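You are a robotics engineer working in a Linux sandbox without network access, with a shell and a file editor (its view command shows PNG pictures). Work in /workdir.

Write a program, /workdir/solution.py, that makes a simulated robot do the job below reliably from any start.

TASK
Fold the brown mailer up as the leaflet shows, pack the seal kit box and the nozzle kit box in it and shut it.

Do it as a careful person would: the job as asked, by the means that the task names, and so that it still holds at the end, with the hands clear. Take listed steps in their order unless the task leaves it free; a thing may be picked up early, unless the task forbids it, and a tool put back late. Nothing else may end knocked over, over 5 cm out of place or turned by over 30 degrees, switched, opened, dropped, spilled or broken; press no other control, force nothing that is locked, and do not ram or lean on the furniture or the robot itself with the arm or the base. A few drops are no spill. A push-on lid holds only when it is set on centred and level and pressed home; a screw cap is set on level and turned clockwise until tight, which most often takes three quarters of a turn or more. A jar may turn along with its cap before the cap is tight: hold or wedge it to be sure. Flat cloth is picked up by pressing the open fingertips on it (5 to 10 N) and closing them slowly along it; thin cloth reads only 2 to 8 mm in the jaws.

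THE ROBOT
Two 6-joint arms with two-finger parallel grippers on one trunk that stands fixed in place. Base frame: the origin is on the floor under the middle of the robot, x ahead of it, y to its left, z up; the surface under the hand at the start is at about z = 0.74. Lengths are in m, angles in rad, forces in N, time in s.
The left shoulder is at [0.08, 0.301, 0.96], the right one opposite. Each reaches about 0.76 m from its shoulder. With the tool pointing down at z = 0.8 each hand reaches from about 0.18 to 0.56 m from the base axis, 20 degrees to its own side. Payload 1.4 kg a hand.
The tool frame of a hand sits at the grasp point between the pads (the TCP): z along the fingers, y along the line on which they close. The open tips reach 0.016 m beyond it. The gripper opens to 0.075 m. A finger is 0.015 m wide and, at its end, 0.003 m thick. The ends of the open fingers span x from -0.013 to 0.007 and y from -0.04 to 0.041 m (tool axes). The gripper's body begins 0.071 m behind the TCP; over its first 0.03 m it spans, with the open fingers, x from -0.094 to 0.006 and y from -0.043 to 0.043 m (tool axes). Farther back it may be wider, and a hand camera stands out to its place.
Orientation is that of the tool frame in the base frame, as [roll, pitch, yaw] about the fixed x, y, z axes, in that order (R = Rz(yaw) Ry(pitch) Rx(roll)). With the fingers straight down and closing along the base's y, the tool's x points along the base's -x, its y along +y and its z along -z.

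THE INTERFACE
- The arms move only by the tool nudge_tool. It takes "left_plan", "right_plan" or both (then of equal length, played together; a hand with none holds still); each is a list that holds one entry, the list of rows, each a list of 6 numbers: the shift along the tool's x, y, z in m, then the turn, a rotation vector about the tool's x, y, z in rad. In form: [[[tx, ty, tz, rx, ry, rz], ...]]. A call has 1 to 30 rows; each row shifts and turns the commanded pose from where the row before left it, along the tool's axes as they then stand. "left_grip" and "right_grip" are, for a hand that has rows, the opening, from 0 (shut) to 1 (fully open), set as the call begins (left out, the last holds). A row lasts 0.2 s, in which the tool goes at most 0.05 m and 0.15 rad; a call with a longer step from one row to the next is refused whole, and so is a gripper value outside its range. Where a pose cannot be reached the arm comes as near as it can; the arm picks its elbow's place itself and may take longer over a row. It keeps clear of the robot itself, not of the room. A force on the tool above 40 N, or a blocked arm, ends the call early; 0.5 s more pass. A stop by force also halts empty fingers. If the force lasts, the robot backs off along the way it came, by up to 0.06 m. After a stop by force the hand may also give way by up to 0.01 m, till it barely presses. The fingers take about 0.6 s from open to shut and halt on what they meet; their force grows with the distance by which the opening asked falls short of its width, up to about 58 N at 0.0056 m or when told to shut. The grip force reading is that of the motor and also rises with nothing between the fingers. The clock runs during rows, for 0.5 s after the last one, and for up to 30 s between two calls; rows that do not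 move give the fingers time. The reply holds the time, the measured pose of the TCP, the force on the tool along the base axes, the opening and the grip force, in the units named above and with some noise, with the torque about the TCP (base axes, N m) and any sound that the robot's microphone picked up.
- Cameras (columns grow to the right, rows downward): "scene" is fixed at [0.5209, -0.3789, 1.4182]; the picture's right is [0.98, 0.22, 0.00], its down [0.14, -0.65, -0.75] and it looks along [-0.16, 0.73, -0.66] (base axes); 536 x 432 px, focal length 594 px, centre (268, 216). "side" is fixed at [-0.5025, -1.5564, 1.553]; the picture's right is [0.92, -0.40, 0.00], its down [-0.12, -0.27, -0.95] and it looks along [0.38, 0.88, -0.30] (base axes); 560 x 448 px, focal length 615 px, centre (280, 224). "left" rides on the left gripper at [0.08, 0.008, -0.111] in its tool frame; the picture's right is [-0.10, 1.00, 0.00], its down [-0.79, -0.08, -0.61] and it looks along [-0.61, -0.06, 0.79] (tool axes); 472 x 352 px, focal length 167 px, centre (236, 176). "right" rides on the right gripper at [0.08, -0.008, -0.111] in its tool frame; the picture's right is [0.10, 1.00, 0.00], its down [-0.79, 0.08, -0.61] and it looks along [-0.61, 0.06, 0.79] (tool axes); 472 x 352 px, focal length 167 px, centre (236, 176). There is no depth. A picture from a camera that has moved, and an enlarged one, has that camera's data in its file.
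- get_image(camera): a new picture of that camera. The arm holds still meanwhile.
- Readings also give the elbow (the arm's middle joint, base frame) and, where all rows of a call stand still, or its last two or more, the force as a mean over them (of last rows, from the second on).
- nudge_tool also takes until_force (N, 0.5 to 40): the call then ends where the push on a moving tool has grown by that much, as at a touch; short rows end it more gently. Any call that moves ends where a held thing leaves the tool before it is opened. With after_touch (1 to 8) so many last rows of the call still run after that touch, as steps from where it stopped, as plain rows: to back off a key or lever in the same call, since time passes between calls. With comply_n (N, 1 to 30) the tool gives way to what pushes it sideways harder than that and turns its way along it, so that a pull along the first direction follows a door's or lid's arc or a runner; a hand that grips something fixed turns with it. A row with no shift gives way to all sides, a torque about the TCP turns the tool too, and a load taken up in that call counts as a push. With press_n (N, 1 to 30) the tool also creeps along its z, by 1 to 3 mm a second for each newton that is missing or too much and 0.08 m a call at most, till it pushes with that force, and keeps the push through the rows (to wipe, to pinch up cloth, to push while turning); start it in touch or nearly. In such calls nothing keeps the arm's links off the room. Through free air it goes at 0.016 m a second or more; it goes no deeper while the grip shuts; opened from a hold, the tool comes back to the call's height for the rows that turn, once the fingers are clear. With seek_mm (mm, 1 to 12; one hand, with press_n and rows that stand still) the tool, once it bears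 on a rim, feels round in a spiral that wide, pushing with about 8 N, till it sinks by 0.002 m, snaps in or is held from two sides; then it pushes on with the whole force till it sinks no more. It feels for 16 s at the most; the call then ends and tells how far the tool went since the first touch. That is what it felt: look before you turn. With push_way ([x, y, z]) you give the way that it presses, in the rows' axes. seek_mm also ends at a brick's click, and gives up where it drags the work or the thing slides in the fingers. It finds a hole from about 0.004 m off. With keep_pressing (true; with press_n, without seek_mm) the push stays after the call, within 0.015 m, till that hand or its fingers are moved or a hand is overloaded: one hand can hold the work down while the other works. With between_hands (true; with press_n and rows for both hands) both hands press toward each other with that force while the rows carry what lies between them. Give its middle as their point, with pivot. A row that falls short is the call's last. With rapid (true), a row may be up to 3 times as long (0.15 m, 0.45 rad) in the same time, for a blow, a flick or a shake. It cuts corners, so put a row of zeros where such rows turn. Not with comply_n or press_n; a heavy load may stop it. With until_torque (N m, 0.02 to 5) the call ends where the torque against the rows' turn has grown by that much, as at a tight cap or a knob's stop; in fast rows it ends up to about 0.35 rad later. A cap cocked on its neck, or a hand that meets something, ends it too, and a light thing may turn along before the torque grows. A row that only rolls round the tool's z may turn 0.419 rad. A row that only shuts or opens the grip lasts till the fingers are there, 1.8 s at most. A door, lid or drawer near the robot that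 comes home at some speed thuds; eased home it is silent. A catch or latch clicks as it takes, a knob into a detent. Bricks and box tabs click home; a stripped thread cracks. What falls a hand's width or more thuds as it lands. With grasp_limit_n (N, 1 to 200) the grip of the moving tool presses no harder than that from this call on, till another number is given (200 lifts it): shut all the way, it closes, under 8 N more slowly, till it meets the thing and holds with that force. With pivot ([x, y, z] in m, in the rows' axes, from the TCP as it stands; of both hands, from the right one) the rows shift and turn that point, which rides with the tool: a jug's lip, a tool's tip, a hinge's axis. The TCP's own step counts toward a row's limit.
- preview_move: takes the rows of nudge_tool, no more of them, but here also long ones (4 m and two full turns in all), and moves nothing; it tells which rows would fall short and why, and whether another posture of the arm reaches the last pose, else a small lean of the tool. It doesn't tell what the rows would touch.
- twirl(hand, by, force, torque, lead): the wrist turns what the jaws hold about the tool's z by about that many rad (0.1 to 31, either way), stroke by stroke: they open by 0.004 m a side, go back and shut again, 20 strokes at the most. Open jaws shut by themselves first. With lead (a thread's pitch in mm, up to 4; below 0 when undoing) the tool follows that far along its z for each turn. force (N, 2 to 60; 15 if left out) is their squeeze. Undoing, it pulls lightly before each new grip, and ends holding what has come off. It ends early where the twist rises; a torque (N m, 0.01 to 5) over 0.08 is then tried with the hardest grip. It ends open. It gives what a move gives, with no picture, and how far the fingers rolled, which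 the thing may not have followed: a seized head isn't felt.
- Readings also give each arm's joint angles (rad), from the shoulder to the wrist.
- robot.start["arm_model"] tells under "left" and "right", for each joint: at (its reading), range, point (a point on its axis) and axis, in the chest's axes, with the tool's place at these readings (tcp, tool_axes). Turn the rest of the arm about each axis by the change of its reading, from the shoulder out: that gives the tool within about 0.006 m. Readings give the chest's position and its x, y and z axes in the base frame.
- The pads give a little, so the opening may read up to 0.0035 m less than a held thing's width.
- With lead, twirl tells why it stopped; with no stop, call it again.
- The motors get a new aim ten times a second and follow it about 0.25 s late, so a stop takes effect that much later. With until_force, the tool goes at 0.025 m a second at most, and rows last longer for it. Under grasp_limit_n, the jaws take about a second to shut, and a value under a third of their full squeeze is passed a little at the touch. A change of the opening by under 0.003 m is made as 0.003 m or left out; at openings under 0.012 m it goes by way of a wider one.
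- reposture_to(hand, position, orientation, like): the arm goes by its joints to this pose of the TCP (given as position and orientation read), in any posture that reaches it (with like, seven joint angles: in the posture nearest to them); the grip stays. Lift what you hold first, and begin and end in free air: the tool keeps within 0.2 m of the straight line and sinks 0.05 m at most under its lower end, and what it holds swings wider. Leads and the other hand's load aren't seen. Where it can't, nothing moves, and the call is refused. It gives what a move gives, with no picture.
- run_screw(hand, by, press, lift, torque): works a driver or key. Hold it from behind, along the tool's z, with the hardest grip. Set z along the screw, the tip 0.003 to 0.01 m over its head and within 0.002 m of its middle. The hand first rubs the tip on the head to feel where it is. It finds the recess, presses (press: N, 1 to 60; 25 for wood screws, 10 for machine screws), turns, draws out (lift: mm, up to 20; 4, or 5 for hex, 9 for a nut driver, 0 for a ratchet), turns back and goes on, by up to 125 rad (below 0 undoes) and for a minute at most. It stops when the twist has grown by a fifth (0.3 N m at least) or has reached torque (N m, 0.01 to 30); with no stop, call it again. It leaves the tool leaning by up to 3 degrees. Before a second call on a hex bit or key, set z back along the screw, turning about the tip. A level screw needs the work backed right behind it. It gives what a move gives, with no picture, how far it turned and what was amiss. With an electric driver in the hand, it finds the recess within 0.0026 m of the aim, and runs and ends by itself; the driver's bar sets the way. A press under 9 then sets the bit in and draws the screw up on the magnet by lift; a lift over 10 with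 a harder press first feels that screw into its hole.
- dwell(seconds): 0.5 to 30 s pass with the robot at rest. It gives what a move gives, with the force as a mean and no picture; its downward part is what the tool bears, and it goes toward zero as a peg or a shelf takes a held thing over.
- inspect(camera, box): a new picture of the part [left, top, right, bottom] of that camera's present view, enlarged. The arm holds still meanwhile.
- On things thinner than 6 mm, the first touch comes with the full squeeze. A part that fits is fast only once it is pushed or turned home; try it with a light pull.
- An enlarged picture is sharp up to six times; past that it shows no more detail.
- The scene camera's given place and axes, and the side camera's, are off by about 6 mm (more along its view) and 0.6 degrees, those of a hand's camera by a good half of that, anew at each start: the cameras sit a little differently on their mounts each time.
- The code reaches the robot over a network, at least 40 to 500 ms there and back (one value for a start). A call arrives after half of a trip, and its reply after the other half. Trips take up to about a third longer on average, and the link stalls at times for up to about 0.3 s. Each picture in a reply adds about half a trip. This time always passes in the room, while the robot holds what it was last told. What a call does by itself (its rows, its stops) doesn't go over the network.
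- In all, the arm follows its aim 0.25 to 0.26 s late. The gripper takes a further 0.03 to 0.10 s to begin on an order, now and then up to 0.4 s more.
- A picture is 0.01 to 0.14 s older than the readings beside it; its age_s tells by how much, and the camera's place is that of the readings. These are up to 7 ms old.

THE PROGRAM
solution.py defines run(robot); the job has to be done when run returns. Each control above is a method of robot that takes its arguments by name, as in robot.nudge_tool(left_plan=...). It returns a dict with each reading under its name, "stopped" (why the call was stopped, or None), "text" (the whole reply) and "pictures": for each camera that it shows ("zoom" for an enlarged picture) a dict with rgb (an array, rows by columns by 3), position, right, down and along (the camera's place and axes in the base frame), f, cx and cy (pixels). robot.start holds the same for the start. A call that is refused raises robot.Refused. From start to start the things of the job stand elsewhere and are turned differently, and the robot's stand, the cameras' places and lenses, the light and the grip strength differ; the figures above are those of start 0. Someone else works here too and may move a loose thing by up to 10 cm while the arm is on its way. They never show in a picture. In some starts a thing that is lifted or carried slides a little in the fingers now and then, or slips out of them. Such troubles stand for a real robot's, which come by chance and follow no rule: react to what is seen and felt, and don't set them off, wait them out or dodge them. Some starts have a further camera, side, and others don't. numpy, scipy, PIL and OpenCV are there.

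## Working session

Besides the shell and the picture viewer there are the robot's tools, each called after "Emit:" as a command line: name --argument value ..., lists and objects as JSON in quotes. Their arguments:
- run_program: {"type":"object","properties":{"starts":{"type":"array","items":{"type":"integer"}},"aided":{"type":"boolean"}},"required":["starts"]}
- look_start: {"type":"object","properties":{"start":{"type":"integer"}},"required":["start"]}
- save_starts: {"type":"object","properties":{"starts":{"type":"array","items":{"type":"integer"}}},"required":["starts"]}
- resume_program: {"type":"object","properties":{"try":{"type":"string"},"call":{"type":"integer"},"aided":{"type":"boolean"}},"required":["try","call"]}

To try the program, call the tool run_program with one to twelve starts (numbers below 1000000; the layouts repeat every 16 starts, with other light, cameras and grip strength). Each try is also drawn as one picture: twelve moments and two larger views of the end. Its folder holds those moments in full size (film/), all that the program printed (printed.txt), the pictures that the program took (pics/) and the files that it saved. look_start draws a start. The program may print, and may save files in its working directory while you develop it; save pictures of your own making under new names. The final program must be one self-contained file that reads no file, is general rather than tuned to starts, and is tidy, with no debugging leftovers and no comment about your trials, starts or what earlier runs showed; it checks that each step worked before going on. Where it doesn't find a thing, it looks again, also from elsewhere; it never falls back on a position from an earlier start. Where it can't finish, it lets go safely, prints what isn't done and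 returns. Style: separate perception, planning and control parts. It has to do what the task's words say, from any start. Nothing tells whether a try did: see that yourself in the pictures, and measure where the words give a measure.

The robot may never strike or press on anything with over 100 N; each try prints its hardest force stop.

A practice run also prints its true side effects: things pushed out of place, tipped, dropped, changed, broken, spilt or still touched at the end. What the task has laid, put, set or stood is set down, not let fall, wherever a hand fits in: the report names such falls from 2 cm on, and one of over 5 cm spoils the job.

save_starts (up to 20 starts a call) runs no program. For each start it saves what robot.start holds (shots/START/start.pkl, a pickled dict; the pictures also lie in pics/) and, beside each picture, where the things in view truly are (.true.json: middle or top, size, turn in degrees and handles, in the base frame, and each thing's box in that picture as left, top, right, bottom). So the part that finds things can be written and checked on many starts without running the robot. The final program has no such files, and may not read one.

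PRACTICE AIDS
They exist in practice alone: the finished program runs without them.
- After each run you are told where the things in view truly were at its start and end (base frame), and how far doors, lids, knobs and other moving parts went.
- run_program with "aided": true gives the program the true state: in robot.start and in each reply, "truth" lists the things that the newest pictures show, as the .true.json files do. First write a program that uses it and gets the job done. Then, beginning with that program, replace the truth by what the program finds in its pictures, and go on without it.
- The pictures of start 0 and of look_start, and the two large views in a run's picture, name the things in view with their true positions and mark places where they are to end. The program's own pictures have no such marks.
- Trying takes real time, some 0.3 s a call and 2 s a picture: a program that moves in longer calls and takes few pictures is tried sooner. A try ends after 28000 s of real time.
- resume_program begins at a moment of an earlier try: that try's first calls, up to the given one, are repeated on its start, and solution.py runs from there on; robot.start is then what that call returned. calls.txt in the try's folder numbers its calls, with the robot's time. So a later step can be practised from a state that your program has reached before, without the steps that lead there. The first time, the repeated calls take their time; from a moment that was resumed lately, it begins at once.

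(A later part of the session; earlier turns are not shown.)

```bash
cd /workdir; sed -n 1,380p p/g_strokes.py
```

```text
# ======================================================================================
# Planning: holding and moving the mailer
# ======================================================================================

UPRIGHT = 95        # a wall is stood up a little past the vertical


@lru_cache
def attitudes(most_lean=60):
    """Hand orientations all round, leaning up to so far from straight down, with their leans."""
    rows = [(lean, toward, roll) for lean in np.arange(0, most_lean + 1, 10.0)
            for toward in np.linspace(0, 360, max(1, round(28 * sin(lean))), endpoint=False) for roll in range(0, 360, 15)]
    lean, toward, roll = np.array(rows).T
    return turn(heading(toward + 90), lean) @ turn(Z, roll) @ TOOL_DOWN, lean


def pins(spots, states, most_lean=40):
    """Ways to press on something with the shut fingertips. Each spot is a point, with a cost for pressing there."""
    axes, lean = (values[::2] for values in attitudes(most_lean))
    spot, which = (values.astype(int) for values in grid(range(len(spots)), range(len(axes))))
    spots, axes = vec(*spots)[spot], axes[which]
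    corner = -np.clip(axes[:, 2, :3] * 8, -1, 1) * (TIP_HALF_WIDTH, TIP_THICKNESS, 0)
    tools = pose(spots[:, :3], axes) @ pose(-corner)
    return Strokes(np.repeat(tools[:, None], len(states), 1), 0, states, spots[:, 3] + (lean[which] / 45) ** 2,
                   touched=("floor",) + tuple(f"{side} {name}" for side in SIDES for name in ("outer", "top", "inner")), notes={"at": corner})


def edge_grasps(notes, y, outward):
    """Hand poses that take a panel of the flat blank by its faces, over an edge that runs along x."""
    across = np.multiply.outer(notes["flip"], X)
    inward = np.broadcast_to(-outward * Y, across.shape)
    axes = np.stack([across, np.cross(inward, across), inward], -1)
    return pose(np.multiply.outer(notes["x"], X) + (0, y, BOARD / 2), axes) @ turn(Y, notes["pitch"])


def wall_pinches(states):
    """Ways to hold the mailer still by its front wall. The wall must not lean inward, or the side walls would catch on it."""
    notes = dict(zip(("x", "flip", "pitch"), grid((-58, -45, -28, 28, 45, 58), (1, -1), range(-45, 46, 15))))
    tools = panel_poses({"front": 87.5})["front"] @ edge_grasps(notes, 24 - LID_Y, -1)
    return Strokes(np.repeat(tools[:, None], len(states), 1), 28, states, (notes["pitch"] / 45) ** 2, held=("front",))


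@dataclass
class Lead(Step):
    """One hand takes the mailer by its raised front wall and leads it through places, given in its present frame."""
    places: np.ndarray
    name = "moving the mailer"

    def states(self):
        return [{**self.angles, "place": place} for place in self.places]

    def strokes(self):
        notes = dict(zip(("x", "flip", "pitch"), grid((-50, -28, 28, 50), (1, -1), (-30, -15, 0, 15, 30))))
        states = [{**state, "front": np.clip(state["front"], 80, 90)} for state in self.states()]
        states = [self.angles] * 2 + states + [{**states[-1], "front": 90 if "front" in locked(self.angles) else UPRIGHT}] * 2
        tools = np.stack([panel_poses(state)["front"] @ edge_grasps(notes, 24 - LID_Y, -1) for state in states], 1)
        tools[:, [0, -1]] = tools[:, [0, -1]] @ pose(-40 * Z)
        return Strokes(tools, 26, states, (notes["pitch"] / 35) ** 2 + (notes["x"] / 100) ** 2, held=("front",), notes=notes)

    def outcome(self):
        return {"front": 87}


class Shove(Lead):
    """While no wall stands, the fingertips press on the floor panel and slide the blank along without turning it."""

    def strokes(self):
        states = self.states()
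        states = states[:1] + states + states[-1:]
        strokes = pins([(x, 35, BOARD, abs(x) / 100) for x in (0, -50, 50)], states)
        strokes.tools = np.array([state["place"] for state in states]) @ strokes.tools
        strokes.tools[:, [0, -1]] = pose(20 * Z) @ strokes.tools[:, [0, -1]]
        return strokes

    def outcome(self):
        return {}


@dataclass
class Rock(Lead):
    """The mailer is tipped onto one side, which bends that side's crease against the table, so a finger fits under it."""
    side: str
    places: np.ndarray = field(init=False)
    TILTS = np.array([0, 1, 2, 3, 4, 3, 2, 1, 0]) * 13.5

    def __post_init__(self):
        edge = vec(SIDES[self.side] * OUTER_X, 0, 0)
        self.name = f"raising the {self.side} side wall"
        self.places = pose(edge + np.outer(np.minimum(self.TILTS / 5, 3), Z)) @ turn(Y, SIDES[self.side] * self.TILTS) @ pose(-edge)

    def states(self):
        return [{**state, self.side + " outer": max(tilt, state[self.side + " outer"])} for state, tilt in zip(super().states(), self.TILTS)]

    def outcome(self):
        return {"front": 87, self.side + " outer": 15}

    def done(self, scene):
        return scene.angles[self.side + " outer"] > 8


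# ======================================================================================
# Planning: the strokes that fold the card
# ======================================================================================

def sprung_back(bend):
    """The angle at which a crease comes to rest after being held at this one."""
    return .65 * max(bend - 12, 0)


@dataclass
class Roll(Step):
    """One hand raises a flap: a finger pins the card behind the crease while the other carries the edge round.

    The hand leans over and back several times, and takes the edge higher up on its finger each time.
    """
    flap: str
    length: float           # from the crease to the edge that is pushed
    spots: tuple            # places along the crease
    END, PRESS = 140, 22

    @property
    def name(self):
        return f"raising the {self.flap} flap"

    @property
    def rest(self):
        return max(self.angles[self.flap], 0)

    def raised(self, angle):
        return replace(self, angles={**self.angles, self.flap: angle})

    @property
    def behind(self):
        """How far behind the crease the card is pinned."""
        return min(FULL_OPENING - 4.5 - self.length * cos(max(self.rest - 12, 0)), 20)

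    def carried(self, lean):
        """The angle to which the flap is carried if its edge does not slide on the finger."""
        return min(self.END, lean + np.degrees(np.arcsin(min(1, sin(self.rest) + self.behind / self.length * sin(lean)))))

    def opening(self, lean, angle):
        return max(self.behind * cos(lean) + self.length * cos(angle - lean), BOARD)

    def tool(self, notes, lean, opening, height=0.0):
        """The hand's pose, and the point of it that pins the card."""
        panel = PANELS[self.flap]
        spot, flip, pitch = (np.asarray(notes[name]) for name in ("spot", "flip", "pitch"))
        across = np.multiply.outer(flip, panel.axis)
        upright = pose(axes=np.stack([across, np.cross(-Z, across), np.broadcast_to(-Z, across.shape)], -1))
        pin = np.stack([TIP_HALF_WIDTH * np.sign(pitch), -np.sign(upright[..., :3, 1] @ panel.out) * opening / 2, 0 * flip], -1)
        on_card = panel.pivot - self.behind * panel.out + np.multiply.outer(spot, np.abs(panel.axis)) + (BOARD / 2 + height) * Z
        return pose(on_card) @ turn(panel.axis, lean) @ upright @ turn(Y, -pitch) @ pose(-pin), pin

    def leaning(self, lean):
        notes = dict(zip(("spot", "flip", "pitch", "lean"), grid(self.spots, (1, -1), np.arange(-40, 46, 5), [lean])))
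        rest, end = sprung_back(self.END), lean + 88
        last = self.raised(rest / 2)
        stations = [(self, 0, FULL_OPENING, 30, self.rest), (self, -3, FULL_OPENING, 0, self.rest),
                    (self, lean, self.opening(lean, lean), 0, lean), (last, 0, FULL_OPENING, 0, last.rest),
                    (last, lean, last.opening(lean, end), 0, end), (last, lean / 2, FULL_OPENING, 5, rest)]
        return Strokes(np.stack([station[0].tool(notes, *station[1:4])[0] for station in stations], 1),
                       [station[2] for station in stations], [self.raised(station[4]).angles for station in stations],
                       (notes["pitch"] / 35) ** 2 + (52 - lean) / 7, held=(PANELS[self.flap].parent, self.flap), notes=notes, press=self.PRESS)

    @cached_property
    def options(self):
        return clear_of_card(self.leaning(51)) + clear_of_card(self.leaning(45)) + clear_of_card(self.leaning(39)), None

    def outcome(self):
        return {self.flap: sprung_back(self.END)}

    def done(self, scene):
        return max(scene.angles[self.flap], scene.angles["back"] if self.flap == "tuck" else 0) > 58


@dataclass
class Hoist(Step):
    """One hand takes the raised tuck flap, draws the lid and the back wall up by it and bows the wall over."""
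    name = "raising the back wall"
    DEPTH = 30
    FARTHEST = 8            # the station at which the crease is left to set

    def stations(self, lean):
        """Angles of back wall, lid and tuck flap, and the force across the lid."""
        way = [(self.angles["back"], 0, lean, 0), (15, 6, lean, 1), (35, 7, lean, 1.2), (55, 7, lean, 1.3), (75, 7, lean / 2, 1.4),
               (95, 6, 0, 1.6), (114, 5, 5, 1.8), (130, 5, 15, 1.9), (146, 5, 28, 2), (115, 2, 12, .8), (88, 0, 0, 0)]
        return [(back, lid, 90 + lean - back - lid, force) for back, lid, lean, force in way]

    def state(self, station):
        return {**self.angles, **dict(zip(("back", "lid", "tuck"), station))}

    def tool(self, notes, station):
        return panel_poses(self.state(station))["tuck"] @ edge_grasps(notes, TUCK_END - self.DEPTH, 1)

    @staticmethod
    def force(station):
        return apply(turn(X, station[0] + station[1]), (0, .5, station[3]))

    def leaning(self, lean):
        notes = dict(zip(("x", "flip", "pitch"), grid((-30, 0, 30), (1, -1), (-30, -15, 0, 15, 30))))
        notes["lean"] = np.full(len(notes["x"]), float(lean))
        stations = self.stations(lean)
        stations = stations[:1] + stations + stations[-1:]
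        tools = np.stack([self.tool(notes, station) for station in stations], 1)
        tools[:, [0, -1]] = tools[:, [0, -1]] @ pose(-(self.DEPTH + 10) * Z)
        return Strokes(tools, [56, 56] + [BOARD] * (len(stations) - 3) + [30], [self.state(station) for station in stations],
                       (notes["pitch"] / 30) ** 2 + (notes["x"] / 40) ** 2 + (lean / 30) ** 2, held=("tuck",), notes=notes)

    def strokes(self):
        return self.leaning(0) + self.leaning(12) + self.leaning(-10)

    def holds(self, states):
        return pins([(s * x, y, BOARD, (x - 130) / 20 - y / 100) for s in (1, -1) for x in (130, 138) for y in (-32, -18)], states[6:10])

    def outcome(self):
        return {"back": 82, "lid": 0, "tuck": 0}

    def done(self, scene):
        return scene.angles["back"] > 58


def crease_moment(flap, angle, rest):
    """What it takes to hold a crease at this angle, in N mm."""
    panel = PANELS[flap]
    length = np.ptp(panel.outline[np.abs((panel.outline - panel.hinge) @ panel.outward) < 2] @ panel.axis[:2])
    return .022 * length * max(0, angle - max(rest, sprung_back(angle)))


def shank(pad, back):
    """Points along the edges of the lower part of the fingers; pad and back scale a finger's thickness along y."""
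    return np.vstack([along_edges([(x0, y * TIP_THICKNESS, 0), (x1, y * 7.5, -31), (x2, y * 16, -63)], 3.5, False)
                      for x0, x1, x2 in ((6.3, 6.3, 6.3), (-6, -31, -63)) for y in (pad, back)])


def from_behind(flap, place, axes, spot, points, gap=0.0):
    """Poses with these axes at which the points just touch the outer face of a panel, their origin behind `spot`."""
    axes = pose(axes=inverse(place) @ axes)
    points = points @ axes[..., :3, :3].swapaxes(-1, -2)
    depth = np.where(PANELS[flap].covers(points[..., :2] + spot[..., None, :]), points[..., 2], 0).max(-1)
    return place @ pose(np.concatenate([spot, -(depth + gap)[..., None]], -1), axes)


@dataclass
class Sweep(Step):
    """The shut fingers push a flap round its crease from behind while the other hand holds the card down.

    Each kind of flap has its `spots`, the points of the flat blank at which the fingertips may push.
    """
    flap: str
    END, BEYOND, PRESS = 140, 10, 0         # the bend that is planned for, how far past it the hand aims, the last push

    @property
    def name(self):
        return f"folding the {self.flap}"

    @property
    def side(self):
        return SIDES[self.flap.split()[0]]

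    def state(self, angle):
        return {**self.angles, self.flap: angle}

    def axes(self, notes, angle):
        crease = panel_poses(self.angles)[self.flap][:3, :3] @ PANELS[self.flap].axis
        return turn(crease, notes["follow"] * (angle - self.angles[self.flap])) @ notes["axes"]

    def tool(self, notes, angle, gap=0.0):
        return from_behind(self.flap, panel_poses(self.state(angle))[self.flap], self.axes(notes, angle), notes["spot"], shank(1, -1), gap)

    def normal(self, angle):
        return panel_poses(self.state(angle))[self.flap][:3, 2]

    def force(self, notes, angle):
        panel = PANELS[self.flap]
        lever = (notes["spot"] - panel.hinge) @ panel.outward
        return crease_moment(self.flap, angle, self.angles[self.flap]) / lever * self.normal(angle)

    def strokes(self):
        (axes, _), spots = attitudes(), vec(*self.spots())
        which, spot, follow = grid(range(len(axes)), range(len(spots)), (0, .2, .4, .6))
        notes = {"axes": axes[which.astype(int)], "spot": spots[spot.astype(int)], "follow": follow}
        stations = [(self.angles[self.flap], 8)] + [(angle, 0) for angle in np.linspace(self.angles[self.flap], self.END, 5)]
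        tips_lead = np.all([self.axes(notes, angle)[:, :3, 2] @ self.normal(angle) > sin(np.interp(angle, (0, 110), (-25, 12)))
                            for angle, _ in stations], 0)
        notes = {name: values[tips_lead] for name, values in notes.items()}
        tools = np.stack([self.tool(notes, *station) for station in stations], 1)
        return Strokes(tools, 0, [self.state(angle) for angle, _ in stations],
                       (1 + tools[:, :, 2, 2]).mean(1) + .2 * spot[tips_lead] + .5 * notes["follow"], held=(self.flap,), notes=notes)

    def outcome(self):
        return {self.flap: 88}

    def done(self, scene):
        return scene.angles[self.flap] > 76


class Crease(Sweep):
    """The front or back wall is pressed far over, so that it will stay upright."""
    END, BEYOND, PRESS, SHOWS = 148, 0, 18, False

    @property
    def name(self):
        return f"creasing the {self.flap} wall"

    def spots(self):
        return [(x, 104 * PANELS[self.flap].outward[1]) for x in (60, -60, 25, -25)]

    def holds(self, states):
        return pins([(x, y, BOARD, 0) for x in (-140, -130, 130, 140) for y in (-32, -18, 0, 18, 32)], states[1::2])


class Ear(Sweep):
    PINNED = 14

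    def spots(self):
        return [(122 * self.side, y * PANELS[PANELS[self.flap].parent].outward[1]) for y in (63, 70)]

    def holds(self, states):
        return pins([(-self.side * x, y, BOARD, x / 200) for x in (35, 55, 70) for y in (-20, -5, 10)], states[1::2])


class Wing(Sweep):
    BEYOND, PINNED = 16, 8

    def spots(self):
        return [(119 * self.side, 156), (122 * self.side, 166)]

    def holds(self, states):
        return wall_pinches(states[1::2])

    def done(self, scene):
        return scene.angles[self.flap] > 82


@dataclass
class Stand(Step):
    """One hand stands the back wall upright by one of its ears."""
    name = "standing the back wall upright"
    SHOWS = False

    def by_ear(self, side):
        notes = dict(zip(("x", "flip", "pitch"), grid(SIDES[side] * vec(112, 119), (1, -1), range(-60, 61, 5))))
        states = [self.angles] * 2 + [{**self.angles, "back": angle} for angle in ((self.angles["back"] + UPRIGHT) / 2, UPRIGHT, UPRIGHT)]
        tools = np.stack([panel_poses(state)[side + " back ear"] @ edge_grasps(notes, 91, 1) for state in states], 1)
        tools[:, [0, -1]] = tools[:, [0, -1]] @ pose(-32 * Z)
        return Strokes(tools, (24, 24, BOARD, BOARD, 24), states, (1 + tools[:, :, 2, 2]).mean(1),
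                       held=tuple(name for name in PANELS if "ear" in name), notes=notes)

    def strokes(self):
        return self.by_ear("left") + self.by_ear("right")

    def outcome(self):
        return {"back": 87}

    def done(self, scene):
        return scene.angles["back"] > 83


@dataclass
class Wrap(Step):
    """One finger scoops a side up and rolls its inner wall over; the other backs the outer wall for the pinch."""
    side: str
    HELD_UNTIL, PINNED = -1, 8
    HIGHER = 6              # how much higher up the wall is pinched the second time, so that the fingertips can go down with it

    @property
    def name(self):
        return f"rolling in the {self.side} side wall"

    @property
    def fold(self):
        return max(self.angles[self.side + " top"] + self.angles[self.side + " inner"], 0)

    @property
    def sprung(self):
        """Whether the side has been rolled before. The open hand then takes it between both fingers."""
        return self.fold > 60

    def stations(self):
        """Angle of the outer wall, fold of the inner wall against it, the hand's lean, and its opening unless that follows."""
```

```bash
cd /workdir; sed -n 380,724p p/g_strokes.py; sed -n 28,48p p/i_hands.py
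```

```text
        """Angle of the outer wall, fold of the inner wall against it, the hand's lean, and its opening unless that follows."""
        rise = [(outer, self.fold, lean, 0) for outer, lean in np.linspace((self.angles[self.side + " outer"], 55), (92, 45), 6)]
        over = [station for station in ((92, 15, 45, 25), (91, 35, 45, 55), (90, 55, 45, 75)) if station[1] > self.fold]
        down = [(90, fold, lean, None) for fold, lean in ((74, 45), (90, 40), (105, 34), (120, 27), (135, 18), (150, 8),
                                                          (160, 5), (167, 3), (174, 1), (180, 0))]
        return down if self.sprung else rise + over + down

    def state(self, station):
        top = np.interp(station[1], (0, 110, 160, 180), (0, 98, 98, 90))
        return {**self.angles, self.side + " outer": station[0], self.side + " top": top, self.side + " inner": station[1] - top}

    def tool(self, notes, station, gap=0.0):
        """The hand's pose and opening."""
        s, (_, _, lean, opening), flip, flap = SIDES[self.side], station, np.asarray(notes["flip"]), self.side + " inner"
        axes = turn(Y, s * lean) @ turn(Z, 90 * s * flip) @ TOOL_DOWN @ turn(Y, notes["pitch"])
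        reach = np.interp(station[1], (120, 150), (199, 214))      # pushed high up, the tab would jam on the floor
        spot = np.stack([np.full(flip.shape, s * reach), notes["y"]], -1)
        finger = shank(0, 1) * np.stack([flip ** 0, flip, flip ** 0], -1)[..., None, :]
        tool = from_behind(flap, panel_poses(self.state(station))[flap], axes, spot, finger, gap)
        if opening is None:
            opening = np.minimum((OUTER_X + BOARD / 2 - s * tool[..., 0, 3]) / cos(lean), FULL_OPENING)
        return tool @ pose(np.multiply.outer(-flip * opening / 2, Y)), opening + 0 * flip

    def force(self, station):
        outer, fold, _, opening = station
        return turn(PANELS[self.side + " outer"].axis, outer + fold)[:3, 2] * (0 if opening is None else 1.8 if opening else .7)

    def rolled(self, tool, angle):
        """The pinching hand, rolled inward about the wall's top edge. That drags the inner wall down into its slot."""
        edge = vec(SIDES[self.side] * (OUTER_X + BOARD / 2), 0, WALL_HEIGHT + BOARD / 2)
        return pose(edge) @ turn(Y, -SIDES[self.side] * angle) @ pose(-edge) @ tool

    def strokes(self):
        notes = dict(zip(("y", "flip", "pitch"), grid(range(-24, 13, 3), (1, -1), range(-40, 41, 5))))
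        stations, outward = self.stations()[:-1:2] + self.stations()[-1:], SIDES[self.side] * X
        tools, openings = (list(part) for part in zip(*(self.tool(notes, station) for station in stations)))
        near = pose(18 * outward) @ tools[0] if self.sprung else self.tool(notes, stations[0], 7)[0]
        far = near @ pose(-70 * Z) if self.sprung else pose(35 * outward + 8 * Z) @ near
        states = [self.angles] * 2 + [self.state(station) for station in stations + stations[-1:]]
        states = [{**state, "lid": state["lid"] + 5} for state in states]       # a brush against the lid would tip the back wall over
        return Strokes(np.stack([far, near, *tools, self.rolled(tools[-1], 12)], 1), np.stack(openings[:1] * 2 + openings + [openings[-1] + 20], 1),
                       states, (notes["pitch"] / 35) ** 2 + (notes["y"] / 30) ** 2, touched=("floor",),
                       held=tuple(f"{self.side} {name}" for name in ("outer", "top", "inner", "front ear", "back ear")), notes=notes)

    def holds(self, states):
        return wall_pinches(states[2::3])

    def outcome(self):
        return {f"{self.side} {name}": 90 for name in ("outer", "top", "inner", "front ear", "back ear")} | {"front": 90, "back": 90}

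    def done(self, scene):
        outer, top, inner = (scene.angles[f"{self.side} {name}"] for name in ("outer", "top", "inner"))
        return outer > 80 and outer + top + inner > 255


@dataclass
class Seat(Step):
    """The fingertips press on a rolled side wall, so that its tab goes all the way into the slot."""
    side: str
    PRESS, SECONDS, SHOWS = 16, 1, False
    done, outcome = Wrap.done, Wrap.outcome

    @property
    def name(self):
        return f"locking the {self.side} side wall"

    def strokes(self):
        strokes = pins([(SIDES[self.side] * 83, y, 67, abs(y) / 50) for y in (0, -10, 10)], [self.angles] * 2)
        strokes.tools[:, 0] = pose(10 * Z) @ strokes.tools[:, 0]
        return replace(strokes, cost=strokes.cost + 2 * (1 - np.abs(strokes.tools[:, 0, 0, 0])))


@dataclass
class Tuck(Step):
    """One hand shuts the lid. The back of one finger buckles the tuck flap forward and its tip presses it under.

    The other finger closes in on the lid, and the wedge between them is led down till the flap is inside the front wall.
    The first finger then lets go, and the second presses the lid home.
    """
    name = "shutting the lid"
    REACH = 39              # from the flap's crease to the fingertip
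    FLAT = 50               # the hand's lean while the finger lies on the flap's edge
    PINNED = 0
    RELEASE = 68            # the lid's angle beyond which the second finger presses on it alone

    def stations(self):
        """Angles of the lid and the tuck flap, the hand's lean, the gap behind the lid (from the release on, the opening),
        and the force toward the back wall and downward."""
        lid, tuck, flat = self.angles["lid"], self.angles["tuck"], self.FLAT
        if lid < 22:
            curl = [(6, 18, flat, 75, 0, 1.3), (7, 36, flat, 75, 0, 1.8), (8, 55, flat, 75, 0, 2.2), (11, 72, flat - 4, 75, 0, 2.8),
                    (14, 88, 28, 40, 0, 3.3), (17, 103, 10, 14, 0, 3.9), (20, 114, -4, 4, 0, 4.5), (25, 122, -4, 0, -1.2, 5)]
        else:
            curl = [(lid, 80, 10, 12, 1.3, .5), (min(lid, 46), 95, 10, 10, 2.5, .6), (min(lid, 38), 110, 8, 4, 3.4, 1.2), (35, 122, 6, 0, 1, 3)]
        curl = [(max(station[0], lid * (lid < 22)), *station[1:]) for station in curl if station[1] >= min(tuck, 110)]
        lower = [(lid, 122, lid - 29, 0, -force / 4, force) for lid, force in ((35, 5), (45, 4.4), (55, 4.2), (63, 4.4))]
        press = [(68, 118, 36, 0, -1, 5), (70, 101, 22, 44, -1, 6), (72, 100, 10, 48, -1, 6), (75, 98, 2, 54, -1, 6),
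                 (79, 96, 0, 62, -1, 6), (85, 92, 0, 70, 0, 6.5), (92, 88, 0, 70, 0, 7)]
        return [(lid, tuck, *curl[0][2:4], 0, 0)] + curl + lower + press

    def state(self, station):
        wings = {side + " wing": max(self.angles[side + " wing"], 90 if station[0] > 20 else 0) for side in SIDES}
        return {**self.angles, **wings, "lid": station[0], "tuck": station[1]}

    def tool(self, notes, station, lift=0.0):
        """The hand's pose, its opening, and the point of it that bears on the card."""
        lid, tuck, lean, gap = station[:4]
        poses, flip = panel_poses(self.state(station)), np.asarray(notes["flip"])
        if lid > self.RELEASE and tuck > 85:
            spot, opening, finger = apply(poses["lid"], (0, TUCK_Y - self.REACH, 0)), gap, 1
        else:
            slope, beyond = max(lean + 9.5 - lid - tuck, 0), TUCK_END - TUCK_Y - self.REACH
            spot = apply(poses["tuck"], (0, TUCK_END - beyond * cos(slope), -beyond * sin(slope))) + TIP_THICKNESS * sin(max(lean, 0)) * Z
            opening, finger = min(apply(inverse(poses["lid"]), spot)[2] / max(cos(lid - lean), .1) + gap, 56 if lid < 22 else 70), -1
        at = np.stack([TIP_HALF_WIDTH * np.sign(notes["pitch"]), finger * flip * opening / 2, 0 * flip], -1)
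        axes = turn(X, lean) @ turn(Z, 90 - 90 * flip) @ TOOL_DOWN @ turn(Y, -notes["pitch"])
        return pose(spot + np.multiply.outer(notes["x"], X) + lift * Z) @ axes @ pose(-at), opening, at

    def strokes(self):
        notes = dict(zip(("x", "flip", "pitch"), grid((-20, 0, 20), (1, -1), range(-30, 31, 10))))
        stations = self.stations()
        stations = [(stations[0], 14)] + [(station, 0) for station in stations] + [(stations[-1], 70)]
        tools, openings, _ = zip(*(self.tool(notes, *station) for station in stations))
        return Strokes(np.stack(tools, 1), openings, [self.state(station) for station, _ in stations],
                       (notes["pitch"] / 20) ** 2 + (notes["x"] / 30) ** 2, held=("tuck", "lid", "front"), notes=notes)

    def holds(self, states):
        """A lid that already leans is pushed from the front, so the other hand's fingertips stand behind the mailer."""
        if self.angles["lid"] < 22:
            return None
        (axes, lean), wall = attitudes(70), panel_poses(self.angles)["back"]
        tools = from_behind("back", wall, axes, np.tile(vec(0, 98), (len(axes), 1)), shank(1, -1), 1.5)
        strokes = Strokes(np.repeat(tools[:, None], 2, 1), 0, states[1:3], (lean / 60) ** 2, held=("back",), notes={"at": np.zeros((len(axes), 3))})
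        return strokes[apply(inverse(wall), place_of(tools))[:, 2] > -10]

    def outcome(self):
        return {"lid": 90, "tuck": 90, "left wing": 90, "right wing": 90}

    def done(self, scene):
        return scene.angles["lid"] > 70 and scene.angles["tuck"] > 75


class Shut(Step):
    """The fingertips hold the lid down until its crease has given up enough of its spring for the lid to stay."""
    name = "pressing the lid home"
    PRESS, SECONDS, SHOWS = 12, 30, False

    def strokes(self):
        states = [self.angles] + [{**self.angles, "lid": 91, "tuck": 89}]
        strokes = pins([(x, -22, WALL_HEIGHT + BOARD, abs(x) / 50) for x in (0, -25, 25)], states)
        strokes.tools[:, 0] = pose((14 + 74 * cos(self.angles["lid"])) * Z) @ strokes.tools[:, 0]
        return replace(strokes, held=("lid",))

    def outcome(self):
        return {"lid": 91, "tuck": 89}

    def done(self, scene):
        return scene.angles["lid"] > 88


# ======================================================================================
# Planning: packing
# ======================================================================================

@dataclass
class Pack(Step):
    """One hand takes a kit box across its width and lays it in the middle of the mailer, `level` above its floor."""
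    kit: Kit
    level: float

    @property
    def name(self):
        return f"packing the {self.kit.name}"

    def strokes(self):
        """The way down into the mailer and out again. The notes hold each grasp, in the frame of the box."""
        flip, pitch, about = grid((0, 180), range(-50, 51, 5), (0, 180))
        grasps = pose(np.multiply.outer(5 + TIP_HALF_WIDTH * np.abs(sin(pitch)), Z)) @ turn(Z, flip) @ TOOL_DOWN @ turn(Y, pitch)
        placed, width = pose((0, -3, BOARD + self.level), turn(Z, about)) @ grasps, self.kit.size[1]
        over = pose((0, -9, 80 - self.level)) @ placed
        return Strokes(np.stack([over, placed, placed, over], 1), (width, width, width + 8, width + 8), [self.angles] * 4,
                       (pitch / 35) ** 2, touched=("floor",), notes={"grasp": grasps})

    def taking(self, scene):
        """The candidates, each begun with the way down onto the box where it lies."""
        strokes = self.options[0]
        taken = inverse(scene.mailer) @ self.kit.place @ strokes.notes["grasp"]
        return replace(strokes, tools=np.concatenate([np.stack([pose(45 * Z) @ taken, taken], 1), strokes.tools], 1),
                       openings=np.r_[FULL_OPENING, FULL_OPENING, strokes.openings[0]], states=[self.angles] * 6)

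    def takers(self, scene):
        """For each hand, the candidates with a grasp that it can make if the mailer is not in the way."""
        strokes, scene = self.taking(scene), scene.without(self.kit)
        down = replace(strokes, tools=strokes.tools[:, :2], openings=FULL_OPENING, notes={"number": np.arange(len(strokes))})
        kept = {hand: clear_of_room(within_reach(down, hand, scene.mailer), hand, scene) for hand in HANDS}
        return {hand: replace(self.options[0][some.notes["number"]], cost=some.cost) for hand, some in kept.items()}

    def rate(self, places, scene):
        return np.min([rough_cost(strokes, hand, places, scene.ground) for hand, strokes in self.takers(scene).items()], 0)

    def choose(self, scene):
        strokes = clear_of_card(self.taking(scene))
        return cheapest(Choice(hand, feasible(strokes, hand, scene.without(self.kit))[:1]) for hand in HANDS)

    def done(self, scene):
        return self.kit not in scene.kits


@dataclass
class Drag(Step):
    """The fingertips press on a kit box that cannot be taken where it lies, and draw it to a better place."""
    kit: Kit

    @property
    def name(self):
        return f"drawing the {self.kit.name} nearer"

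    def strokes(self):
        return pins([(0, 0, 300, 0)], [self.angles] * 2)

    def rate(self, places, scene):
        return np.zeros(len(places))

    def shifts(self, scene):
        """Shifts along a clear way to a place within easy reach and with room round it, the best first."""
        x, y = grid(*[range(-300, 301, 20)] * 2)
        shifts, ground = np.c_[x, y, 0 * x], scene.without(self.kit).ground.with_blocks(blocks(scene.points()))
        rim = apply(self.kit.place, along_edges(self.kit.corners[[0, 2, 6, 4]], 15))
        ways = rim + np.linspace(0, 1, 12)[:, None, None] * shifts[:, None, None]
        room = np.minimum(ground.at(ground.room, ways), ground.at(ground.support, ways)).min(-1)
        reach = np.min([np.linalg.norm((place_of(self.kit.place) + shifts - SHOULDER[hand])[:, :2], axis=1) for hand in HANDS], 0)
        cost = np.hypot(x, y) / 200 + np.maximum(np.abs(reach - 390) - 90, 0) / 25 + np.maximum(70 - room[:, -1], 0) / 20
        cost[(room.min(1) < min(room[0, 0], 20)) | (np.hypot(x, y) < 30)] = np.inf
        return [(shifts[number], cost[number]) for number in np.argsort(cost)[:40:4] if np.isfinite(cost[number])]

    def choose(self, scene):
        middle = apply(self.kit.place, (0, 0, self.kit.size[2]))
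        for shift, cost in self.shifts(scene):
            lead = np.clip(unit(shift) @ self.kit.place[:3, :3] * 40, *np.outer((-.5, .5), np.subtract(self.kit.size, 26))) * (1, 1, 0)
            presses = pins([(*(middle + self.kit.place[:3, :3] @ lead), cost)], [self.angles] * 6, 80)
            way = np.array([25 * Z, 0 * Z, shift / 3, shift * 2 / 3, shift, shift + 25 * Z])
            strokes = clear_of_card(replace(presses, tools=inverse(scene.mailer) @ pose(way) @ presses.tools))
            choice = cheapest(Choice(hand, feasible(strokes, hand, scene.without(self.kit))[:1]) for hand in HANDS)
            if choice:
                return choice
        return None

    def done(self, scene):
        takers = Pack(self.kit, 0, angles=scene.angles).takers(scene) if self.kit in scene.kits else None
        return not takers or any(((strokes.cost < 3) & (strokes.notes["grasp"][:, 2, 2] < -cos(22))).any() for strokes in takers.values())


# ======================================================================================
# Planning: where the mailer lies for each stage of the work
# ======================================================================================

PLACES = on_table(*grid(range(260, 521, 20), range(-280, 381, 20), range(-180, 180, 10)))


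def has_handle(scene):
    return scene.angles["front"] > 45


def open_places(scene):
    """The places to which the mailer may be moved as it is."""
    x, y = grid(*[range(-200, 201, 20)] * 2)
    return PLACES if has_handle(scene) else pose(np.c_[x, y, 0 * x]) @ scene.mailer


def crowding(places, states, ground, arriving=True):
    """How tight these places are for the card in these shapes: 0 with room to spare, over 1 where it does not fit."""
    points = np.vstack([card_points(state) for state in states])
    points = points[np.unique(np.floor(points / 16), axis=0, return_index=True)[1]]
    low, high = points[points[:, 2] < 45], points[points[:, 2] >= 45]
    low = low[np.unique(np.floor(low[:, :2] / 16), axis=0, return_index=True)[1]]
    pressed, lacks = low[(np.abs(low[:, 0]) < TOP_X) & (low[:, 1] > -HALF_DEPTH) & (low[:, 2] < 2)], []
    for some in np.array_split(places, len(places) // 1000 + 1):
        lying, raised = apply(some, low), apply(some, np.vstack([high, 45 * Z]))
        lacks.append(np.max([arriving * (45 - ground.at(ground.room, lying).min(1)) / 30,
                             arriving * (-5 - ground.at(ground.support, lying).min(1)) / 60,
                             (25 - ground.at(ground.support, apply(some, pressed)).min(1)) / (25 if arriving else 45),
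                             (15 - ground.clearance(raised)) / 15, (20 - above_trunk(raised)) / 20], 0))
    return np.maximum(np.concatenate(lacks), 0)


def slide(start, goal, count):
    """Evenly spaced places on the straight way between places on the table."""
    t = np.linspace(0, 1, count)
    x, y = (start[..., k, 3, None] + t * (goal - start)[..., k, 3, None] for k in (0, 1))
    return on_table(x, y, yaw_of(start)[..., None] + t * wrap(yaw_of(goal) - yaw_of(start))[..., None])


def find_slide(scene, goal):
    """Places along a way on which the mailer can be slid to a goal, straight or with one bend; None if there is none."""
    start, shape, bends = scene.mailer, [scene.angles], open_places(scene)
    bends = bends[np.argsort(carry_length(start, bends) + carry_length(bends, goal))[:3000]]
    bends = np.concatenate([slide(start, goal, 3)[1:2], bends[crowding(bends, shape, scene.ground) < 1][::6]])
    ways = np.concatenate([slide(start, bends, 8), slide(bends, goal, 8)[:, 1:]], 1)
    tightest = crowding(ways.reshape(-1, 4, 4), shape, scene.ground).reshape(len(ways), -1)
    worst, least = tightest.max(1), tightest[0, [0, -1]].max()
    cost = (carry_length(start, bends) + carry_length(bends, goal)) / 150 + 3 * np.maximum(worst, max(least, .4)) ** 2
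    cost[1:] += .3
    return ways[cost.argmin()] if worst[cost.argmin()] <= max(1.15, least + .2) else None


def in_turn(steps, angles):
    """The steps, each planned for the shape that those before it leave."""
    planned = []
    for step in steps:
        planned.append(replace(step, angles=angles))
        angles = {**angles, **planned[-1].outcome()}
    return planned


def find_place(steps, scene, stay=True):
    """The best place within the mailer's reach at which all of these planned steps can be made, if there is one."""
    places = np.concatenate([scene.mailer[None], open_places(scene)])
    states = [state for step in steps for state in step.options[0].states[1::2]]
    tight = np.r_[crowding(places[:1], states, scene.ground, False), crowding(places[1:], states, scene.ground)]
    base = np.where(tight < 1, 2 * tight ** 2 + 1.5 + carry_length(scene.mailer, places) / 200, np.inf)
    base[0] = min(2 * tight[0] ** 2, 2) if stay and tight[0] < 1.5 else np.inf
    rough = base.copy()
    for step in sorted(steps, key=lambda step: len(step.options[0])):
        alive = np.flatnonzero(np.isfinite(rough))
        rough[alive] += step.rate(places[alive], scene) if len(alive) else 0
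    best, least, bar, order, shunned = None, np.inf, np.inf, list(steps), np.zeros(len(places))
    for count in range(60):
        number = (rough + shunned).argmin()
        if rough[number] + shunned[number] >= bar or count > 20 and best is not None:
            break
        cost, there = base[number], replace(scene, mailer=places[number])
        for step in list(order):
            choice = step.choose(there)
            cost += choice.cost if choice else np.inf
            if cost >= least:
                order.sort(key=lambda other: other is not step)
                break
        if cost < least and (number == 0 or find_slide(scene, places[number]) is not None):
            best, least, bar = places[number], cost, (cost + rough[number]) / 2
        shunned += np.exp(-(carry_length(places[number], places) / 45) ** 2)
        shunned[number] = np.inf
    log('   places', (tight < 1).sum(), np.isfinite(rough).sum(), 'tried', count, 'rough', rough.min(), 'best', least, order[0].name)  #D
    return best



    def clear_for(self, hand, strokes):
        """Parks the other hand clear of a stroke, and of the card as the stroke moves it."""
        card = apply(self.scene.mailer, np.vstack([card_points(state)[::12] for state in strokes.states]))
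        on_hand, *others = (points[::3] for points in swept_points(strokes, hand, self.scene.mailer))
        self.park(OTHER[hand], (np.vstack([on_hand, card]), *others))

    def approach(self, hand, strokes):
        self.arms.travel(hand, self.scene.mailer @ strokes.tools[0, 0], strokes.openings[0, 0], self.scene)

    @staticmethod
    def poised(hold, tool):
        """Where a holding hand comes from and goes back to."""
        return pose(10 * Z) @ tool if "at" in hold.notes else tool @ pose(-40 * Z)

    def approach_hold(self, hand, hold):
        self.arms.travel(hand, self.poised(hold, self.scene.mailer @ hold.tools[0, 0]), hold.openings[0, 0], self.scene)

    def hold(self, hand, hold):
        """Presses the card down with the fingertips, or takes it by the front wall."""
        arms, tool = self.arms, self.scene.mailer @ hold.tools[0, 0]
```

```bash
cd /workdir; cat p/h_control.py; cat w/x2.py; cat dry.py | head -120; cat b.py; cat dev/all.py
```

```text
# ======================================================================================
# Control
# ======================================================================================

class Barred(Trouble):
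    """The robot will not let an arm go where it was sent."""


@dataclass
class Way:
    """A true pose for a hand in the base frame, with the force that its point `at` is to exert there and a moment (N mm)."""
    tool: np.ndarray
    force: np.ndarray = field(default_factory=lambda: np.zeros(3))
    at: np.ndarray = field(default_factory=lambda: np.zeros(3))
    moment: np.ndarray = field(default_factory=lambda: np.zeros(3))

    def toward(self, other, t):
        return Way(blend(self.tool, other.tool, t), self.force + t * (other.force - self.force),
                   self.at + t * (other.at - self.at), self.moment + t * (other.moment - self.moment))


class Arms:
    """Moves the hands along true poses and keeps the newest readings."""
    MOST_FORCE = 22

    def __init__(self, robot):
        self.robot, self.reading, self.clicks = robot, robot.start, 0
        self.effort = 1.0       # the share of the most force that is used; it is eased whenever the robot stops an arm
        self.models = {hand: ArmModel(hand, inverse(self.read(hand)) @ picture_pose(robot.start["pictures"][hand]))
                       for hand in HANDS}
        self.aim = {hand: self.read(hand) for hand in HANDS}
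        self.last = {hand: Way(self.tool(hand)) for hand in HANDS}
        self.grips = {hand: self.opening(hand) for hand in HANDS}

    def call(self, name, **arguments):
        try:
            reply = getattr(self.robot, name)(**arguments)
        except self.robot.Refused as reason:
            raise Trouble(f"{name} was refused: {reason}") from None
        self.clicks += sum("click" in line for line in reply["text"].splitlines() if line.startswith("heard"))
        if "left_position" in reply:
            self.reading = reply
        return reply

    def read(self, hand):
        axes = Rotation.from_euler("xyz", self.reading[hand + "_orientation"]).as_matrix()
        return pose(np.multiply(self.reading[hand + "_position"], 1000), axes) @ pose(TCP_TO_TIP * Z)

    def joints(self, hand):
        return solve(hand, self.read(hand))

    def tool(self, hand):
        return self.models[hand].tool(self.joints(hand))

    def calibrate(self, hand, sightings):
        """Fits an arm's model to these sightings, and works out anew where its hand was last sent."""
        self.models[hand].fit(sightings)
        self.last[hand] = Way(self.models[hand].tool(solve(hand, self.aim[hand])))

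    def opening(self, hand):
        return self.reading[hand + "_gripper_width"] * 1000

    def points(self, hand):
        return arm_points(*(arm_parts(hand, solve(hand, tool), self.opening(hand)) for tool in (self.tool(hand), self.aim[hand])))

    def wait(self, seconds):
        self.call("dwell", seconds=seconds)

    def move(self, ways, step=8, swing=7, rest=0, openings=None, **options):
        """Leads each hand through its list of ways, by `step` mm and `swing` degrees a row at the most."""
        rows = {hand: [] for hand in ways}
        for number in range(max(map(len, ways.values()))):
            goals = {hand: path[min(number, len(path) - 1)] for hand, path in ways.items()}
            count = 1 + int(max(max(*np.divide(apart(self.last[hand].tool, goal.tool), (step, swing)),
                                    np.linalg.norm(goal.force - self.last[hand].force) / 5) for hand, goal in goals.items()))
            for hand, goal in goals.items():
                rows[hand] += [self.last[hand].toward(goal, (k + 1) / count) for k in range(count)]
                self.last[hand] = goal
        rows = {hand: path + path[-1:] * rest for hand, path in rows.items()}
        grips = {hand + "_grip": float(np.clip(width / FULL_OPENING, 0, 1)) for hand, width in (openings or {}).items()}
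        self.grips.update(openings or {})
        done, total, stops = 0, max(map(len, rows.values())), 0
        while done < total:
            plans = {hand + "_plan": [[self.row(hand, way) for way in path[done:done + 30]]] for hand, path in rows.items()}
            reply = self.call("nudge_tool", **plans, **(grips if done == 0 else {}), **options)
            barred = {hand: found for hand in HANDS if (found := re.search(hand + r" hand out of reach.*?row (\d+)", reply["text"]))}
            short = max(map(float, re.findall(r"short by ([0-9.]+) m", reply["text"])), default=0)
            self.aim.update({hand: self.read(hand) for hand in (HANDS if reply["stopped"] else barred)})
            if not (reply["stopped"] or barred or short > .012):
                done += 30
                continue
            slipped = "left the tool" in (reply["stopped"] or "") and re.search(r"row (\d+)", reply["stopped"])
            self.effort = self.effort if slipped else max(.86 * self.effort, .6)
            row = slipped or not reply["stopped"] and next(iter(barred.values()), None)
            if not row or stops == 3:
                self.last = {hand: Way(self.tool(hand)) for hand in HANDS}
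                raise Trouble(f"a move ended early: {reply['stopped']}") if reply["stopped"] else Barred("an arm could not follow its way")
            done, total, stops = done + int(row[1]) - 1, total + 2, stops + 1
            rows = {hand: (rows.get(hand, []) + [self.last[hand]] * total)[:total] for hand in (HANDS if slipped else rows)}

    def row(self, hand, way):
        """The next row of a plan: the step of the commanded TCP toward this way."""
        to_tcp = pose(-TCP_TO_TIP * Z)
        force = way.force / max(np.linalg.norm(way.force) / self.MOST_FORCE / self.effort, 1)
        goal = forward(hand, command_for(hand, self.models[hand].command(way.tool), force, way.at, way.moment, self.effort))
        change = inverse(self.aim[hand] @ to_tcp) @ goal @ to_tcp
        shift, swing = place_of(change), to_rotvec(change)
        shift, swing = shift * 49 / max(np.linalg.norm(shift), 49), swing * .149 / max(np.linalg.norm(swing), .149)
        self.aim[hand] = self.aim[hand] @ to_tcp @ pose(shift, from_rotvec(swing)) @ inverse(to_tcp)
        return [*(shift / 1000).tolist(), *swing.tolist()]

    def grip(self, hand, opening, force=200, rest=3):
        self.move({hand: [self.last[hand]]}, rest=rest, openings={hand: opening}, grasp_limit_n=force)

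    def travel(self, hand, goal, opening, scene, load=None):
        """Takes a hand through free air to a pose. Where the robot bars the way, it tries a wider one."""
        for wary in (0, 12):
            with suppress(Barred):
                return self.follow_route(hand, goal, opening, scene, load, wary)
        return self.follow_route(hand, goal, opening, scene, load, 25)

    def follow_route(self, hand, goal, opening, scene, load, wary):
        """The hand's opening changes on the way, unless it carries a load."""
        def router(width):
            return Router(hand, width, scene, self.points(OTHER[hand]), load, wary)

        def withdraw(width):
            corners = router(width).way_out(solve(hand, self.last[hand].tool))
            if len(corners) > 1:
                self.move({hand: [Way(forward(hand, q)) for q in corners[1:]]}, step=12)

        q = solve(hand, self.last[hand].tool)
        if joint_margin(q) < .06:
            self.move({hand: [Way(forward(hand, np.clip(q, JOINT_LOW + (.07, .07, .6, .07, .07, .07), JOINT_HIGH - .07)))]})
        withdraw(self.opening(hand))
        if not load and abs(opening - self.opening(hand)) > 3:
            withdraw(max(opening, self.opening(hand)))
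            self.grip(hand, opening, rest=2)
        through, arrive = router(opening).route(solve(hand, self.last[hand].tool), solve(hand, goal))
        self.move({hand: thin_out(list(through), 25, 7)}, step=25)
        if len(arrive) > 1:
            self.move({hand: [Way(tool) for tool in arrive[1:]]}, step=10)


def thin_out(tools, step, swing):
    """Ways through just as many of the poses as keep them within a row of each other."""
    kept = [tools[0]]
    for before, tool in zip(tools, tools[1:]):
        if max(np.divide(apart(kept[-1], tool), (step, swing))) >= 1 and kept[-1] is not before:
            kept.append(before)
    return [Way(tool) for tool in kept + [tools[-1]]]


def picture_pose(picture):
    u, _, v = np.linalg.svd(np.c_[picture["right"], picture["down"], picture["along"]])
    return pose(np.multiply(picture["position"], 1000), u @ v)


class Eyes:
    """Takes pictures, and knows where the cameras truly are."""

    def __init__(self, arms):
        self.arms, self.lenses = arms, arms.robot.start["pictures"]
        self.scene_camera = picture_pose(self.lenses["scene"])

    def camera(self, name):
        return self.arms.models[name].camera(self.arms.joints(name)) if name in HANDS else self.scene_camera

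    def facing(self, points):
        """The cameras that have most of these points in their picture."""
        local = apply(inverse(self.scene_camera), points)
        lens = self.lenses["scene"]
        shares = {"scene": (np.abs(local[:, :2] / local[:, 2:]) * lens["f"] < (lens["cx"], lens["cy"])).all(1).mean()}
        shares.update({hand: in_sight(self.camera(hand), points, self.arms.opening(hand)) for hand in HANDS})
        return [name for name, share in shares.items() if share > .5]

    def view(self, name, points=None, spread=None):
        """A camera's picture, enlarged round these points if they fill little of it."""
        lens, box = self.lenses[name], None
        if points is not None:
            size, local = vec(*lens["rgb"].shape[1::-1]), apply(inverse(self.camera(name)), points)
            pixels = np.clip((lens["cx"], lens["cy"]) + lens["f"] * local[:, :2] / np.maximum(local[:, 2:], 1), 0, size)
            half = size * max((np.ptp(pixels, axis=0) / size).max() / 2 + 30 * lens["f"] / np.abs(local[:, 2]).mean() / size[1], .09)
            if half[0] < .42 * size[0]:
                middle = np.clip((pixels.min(0) + pixels.max(0)) / 2, half, size - half)
                box = np.rint(np.r_[middle - half, middle + half]).astype(int).tolist()
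        if box:
            picture = self.arms.call("inspect", camera=name, box=box)["pictures"]["zoom"]
        else:
            picture = self.arms.call("get_image", camera=name)["pictures"][name]
        return View(picture, self.camera(name), spread or ((1, .2) if name in HANDS else (.3, .02)))


exec(open('/workdir/w/lib2.py').read())
V,d=load_look('/workdir/runs/085_start40/look63.pkl')
f=fit_mailer(V,d['guesses'],d['loose']); print(f.agreement,f.count,ang(f.angles),d['loose'],[round(g[1]['lid']) for g in d['guesses']])
ims=overlay(f)
M,a=d['guesses'][0]
g=CardFit(V,M,{**a,'lid':92,'tuck':88},(3,1)).refine((3,3,2)); print(g.agreement,g.count)
montage([v.rgb for v in V]+ims+overlay(g),3)
#!/usr/bin/env python3
"""dry.py STATE [stop]: kinematic dry run of the whole job from a saved state; the card does what is planned"""
import sys,pickle,os,glob
st=os.path.abspath(sys.argv[1]); out='/tmp/dry_'+st.split('/')[-2]; os.makedirs(out,exist_ok=True); os.chdir(out)
exec(compile(''.join(open(f).read() for f in sorted(glob.glob('/workdir/p/[a-z]_*.py')))+open('/workdir/dev/harness.py').read(),'all','exec'))
d=pickle.load(open(st,'rb'))
class Fake:
    class Refused(Exception): pass
    def __init__(s):
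        s.c={h:d['aim'][h]@pose(-16*Z) for h in HANDS}; s.w={h:w/1000 for h,w in d['w'].items()}; s.start=s.rep()
    def rep(s):
        r={'stopped':None,'text':'time'}
        for h in HANDS: r.update({h+'_position':place_of(s.c[h])/1000,h+'_orientation':Rotation.from_matrix(s.c[h][:3,:3]).as_euler('xyz'),h+'_gripper_width':s.w[h]})
        return r
    def nudge_tool(s,**k):
        for h in HANDS:
            if h+'_grip' in k:
                s.w[h]=k[h+'_grip']*.075
                if k[h+'_grip']==0: s.w[h]=.045 if k.get('grasp_limit_n')==20 else .002 if k.get('grasp_limit_n')==40 or 'back wall' in Dev.step else 0
                if k.get("grasp_limit_n")==9 and s.w[h]>.04: s.w[h]=.06
            for row in k.get(h+'_plan',[[]])[0]: s.c[h]=s.c[h]@pose(np.array(row[:3])*1000,from_rotvec(row[3:]))
        return s.rep()
    def __getattr__(s,n): return lambda **k: s.rep()
give=lambda *a:np.zeros(6)
def pinch(self,hand,what,force=40): self.arms.grip(hand,3)
Hands.pinch=pinch
Job.check=lambda *a:None
Job.find_mailer=lambda self,*a:self.hands.park_both()
Job.spot=lambda *a:True
kit_gone=lambda *a:False
Eyes.view=lambda *a:None
Dev.dry=True
j=restore(Fake(),d); Dev.stop=int(sys.argv[2]) if len(sys.argv)>2 else 99
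try: whole(j)
except Stop: pass
except Trouble as e: log('ABORT',e)
except Exception: log('ABORT',traceback.format_exc()[-1200:])
log('calls',Dev.n,'took',time.time()-Dev.t0)
print(''.join(l for l in open('log.txt') if 'saved' not in l))
#!/usr/bin/env python3
"""b.py EXP [state] : p/*.py + dev/harness.py + dev/EXP.py -> solution.py"""
import sys,pickle,base64,zlib,py_compile,glob,os
src=''.join(open(f).read() for f in sorted(glob.glob('/workdir/p/[a-z]_*.py')))
src+='STATE='+(repr(base64.b64encode(zlib.compress(open(sys.argv[2],'rb').read()))) if len(sys.argv)>2 else 'None')+'\n'
open('/workdir/solution.py','w').write(src+open('/workdir/dev/harness.py').read()+open(f'/workdir/dev/{sys.argv[1]}.py').read()); py_compile.compile('/workdir/solution.py',doraise=True)
def main(j):
    Dev.watch=("drawing","packing"); whole(j)
```

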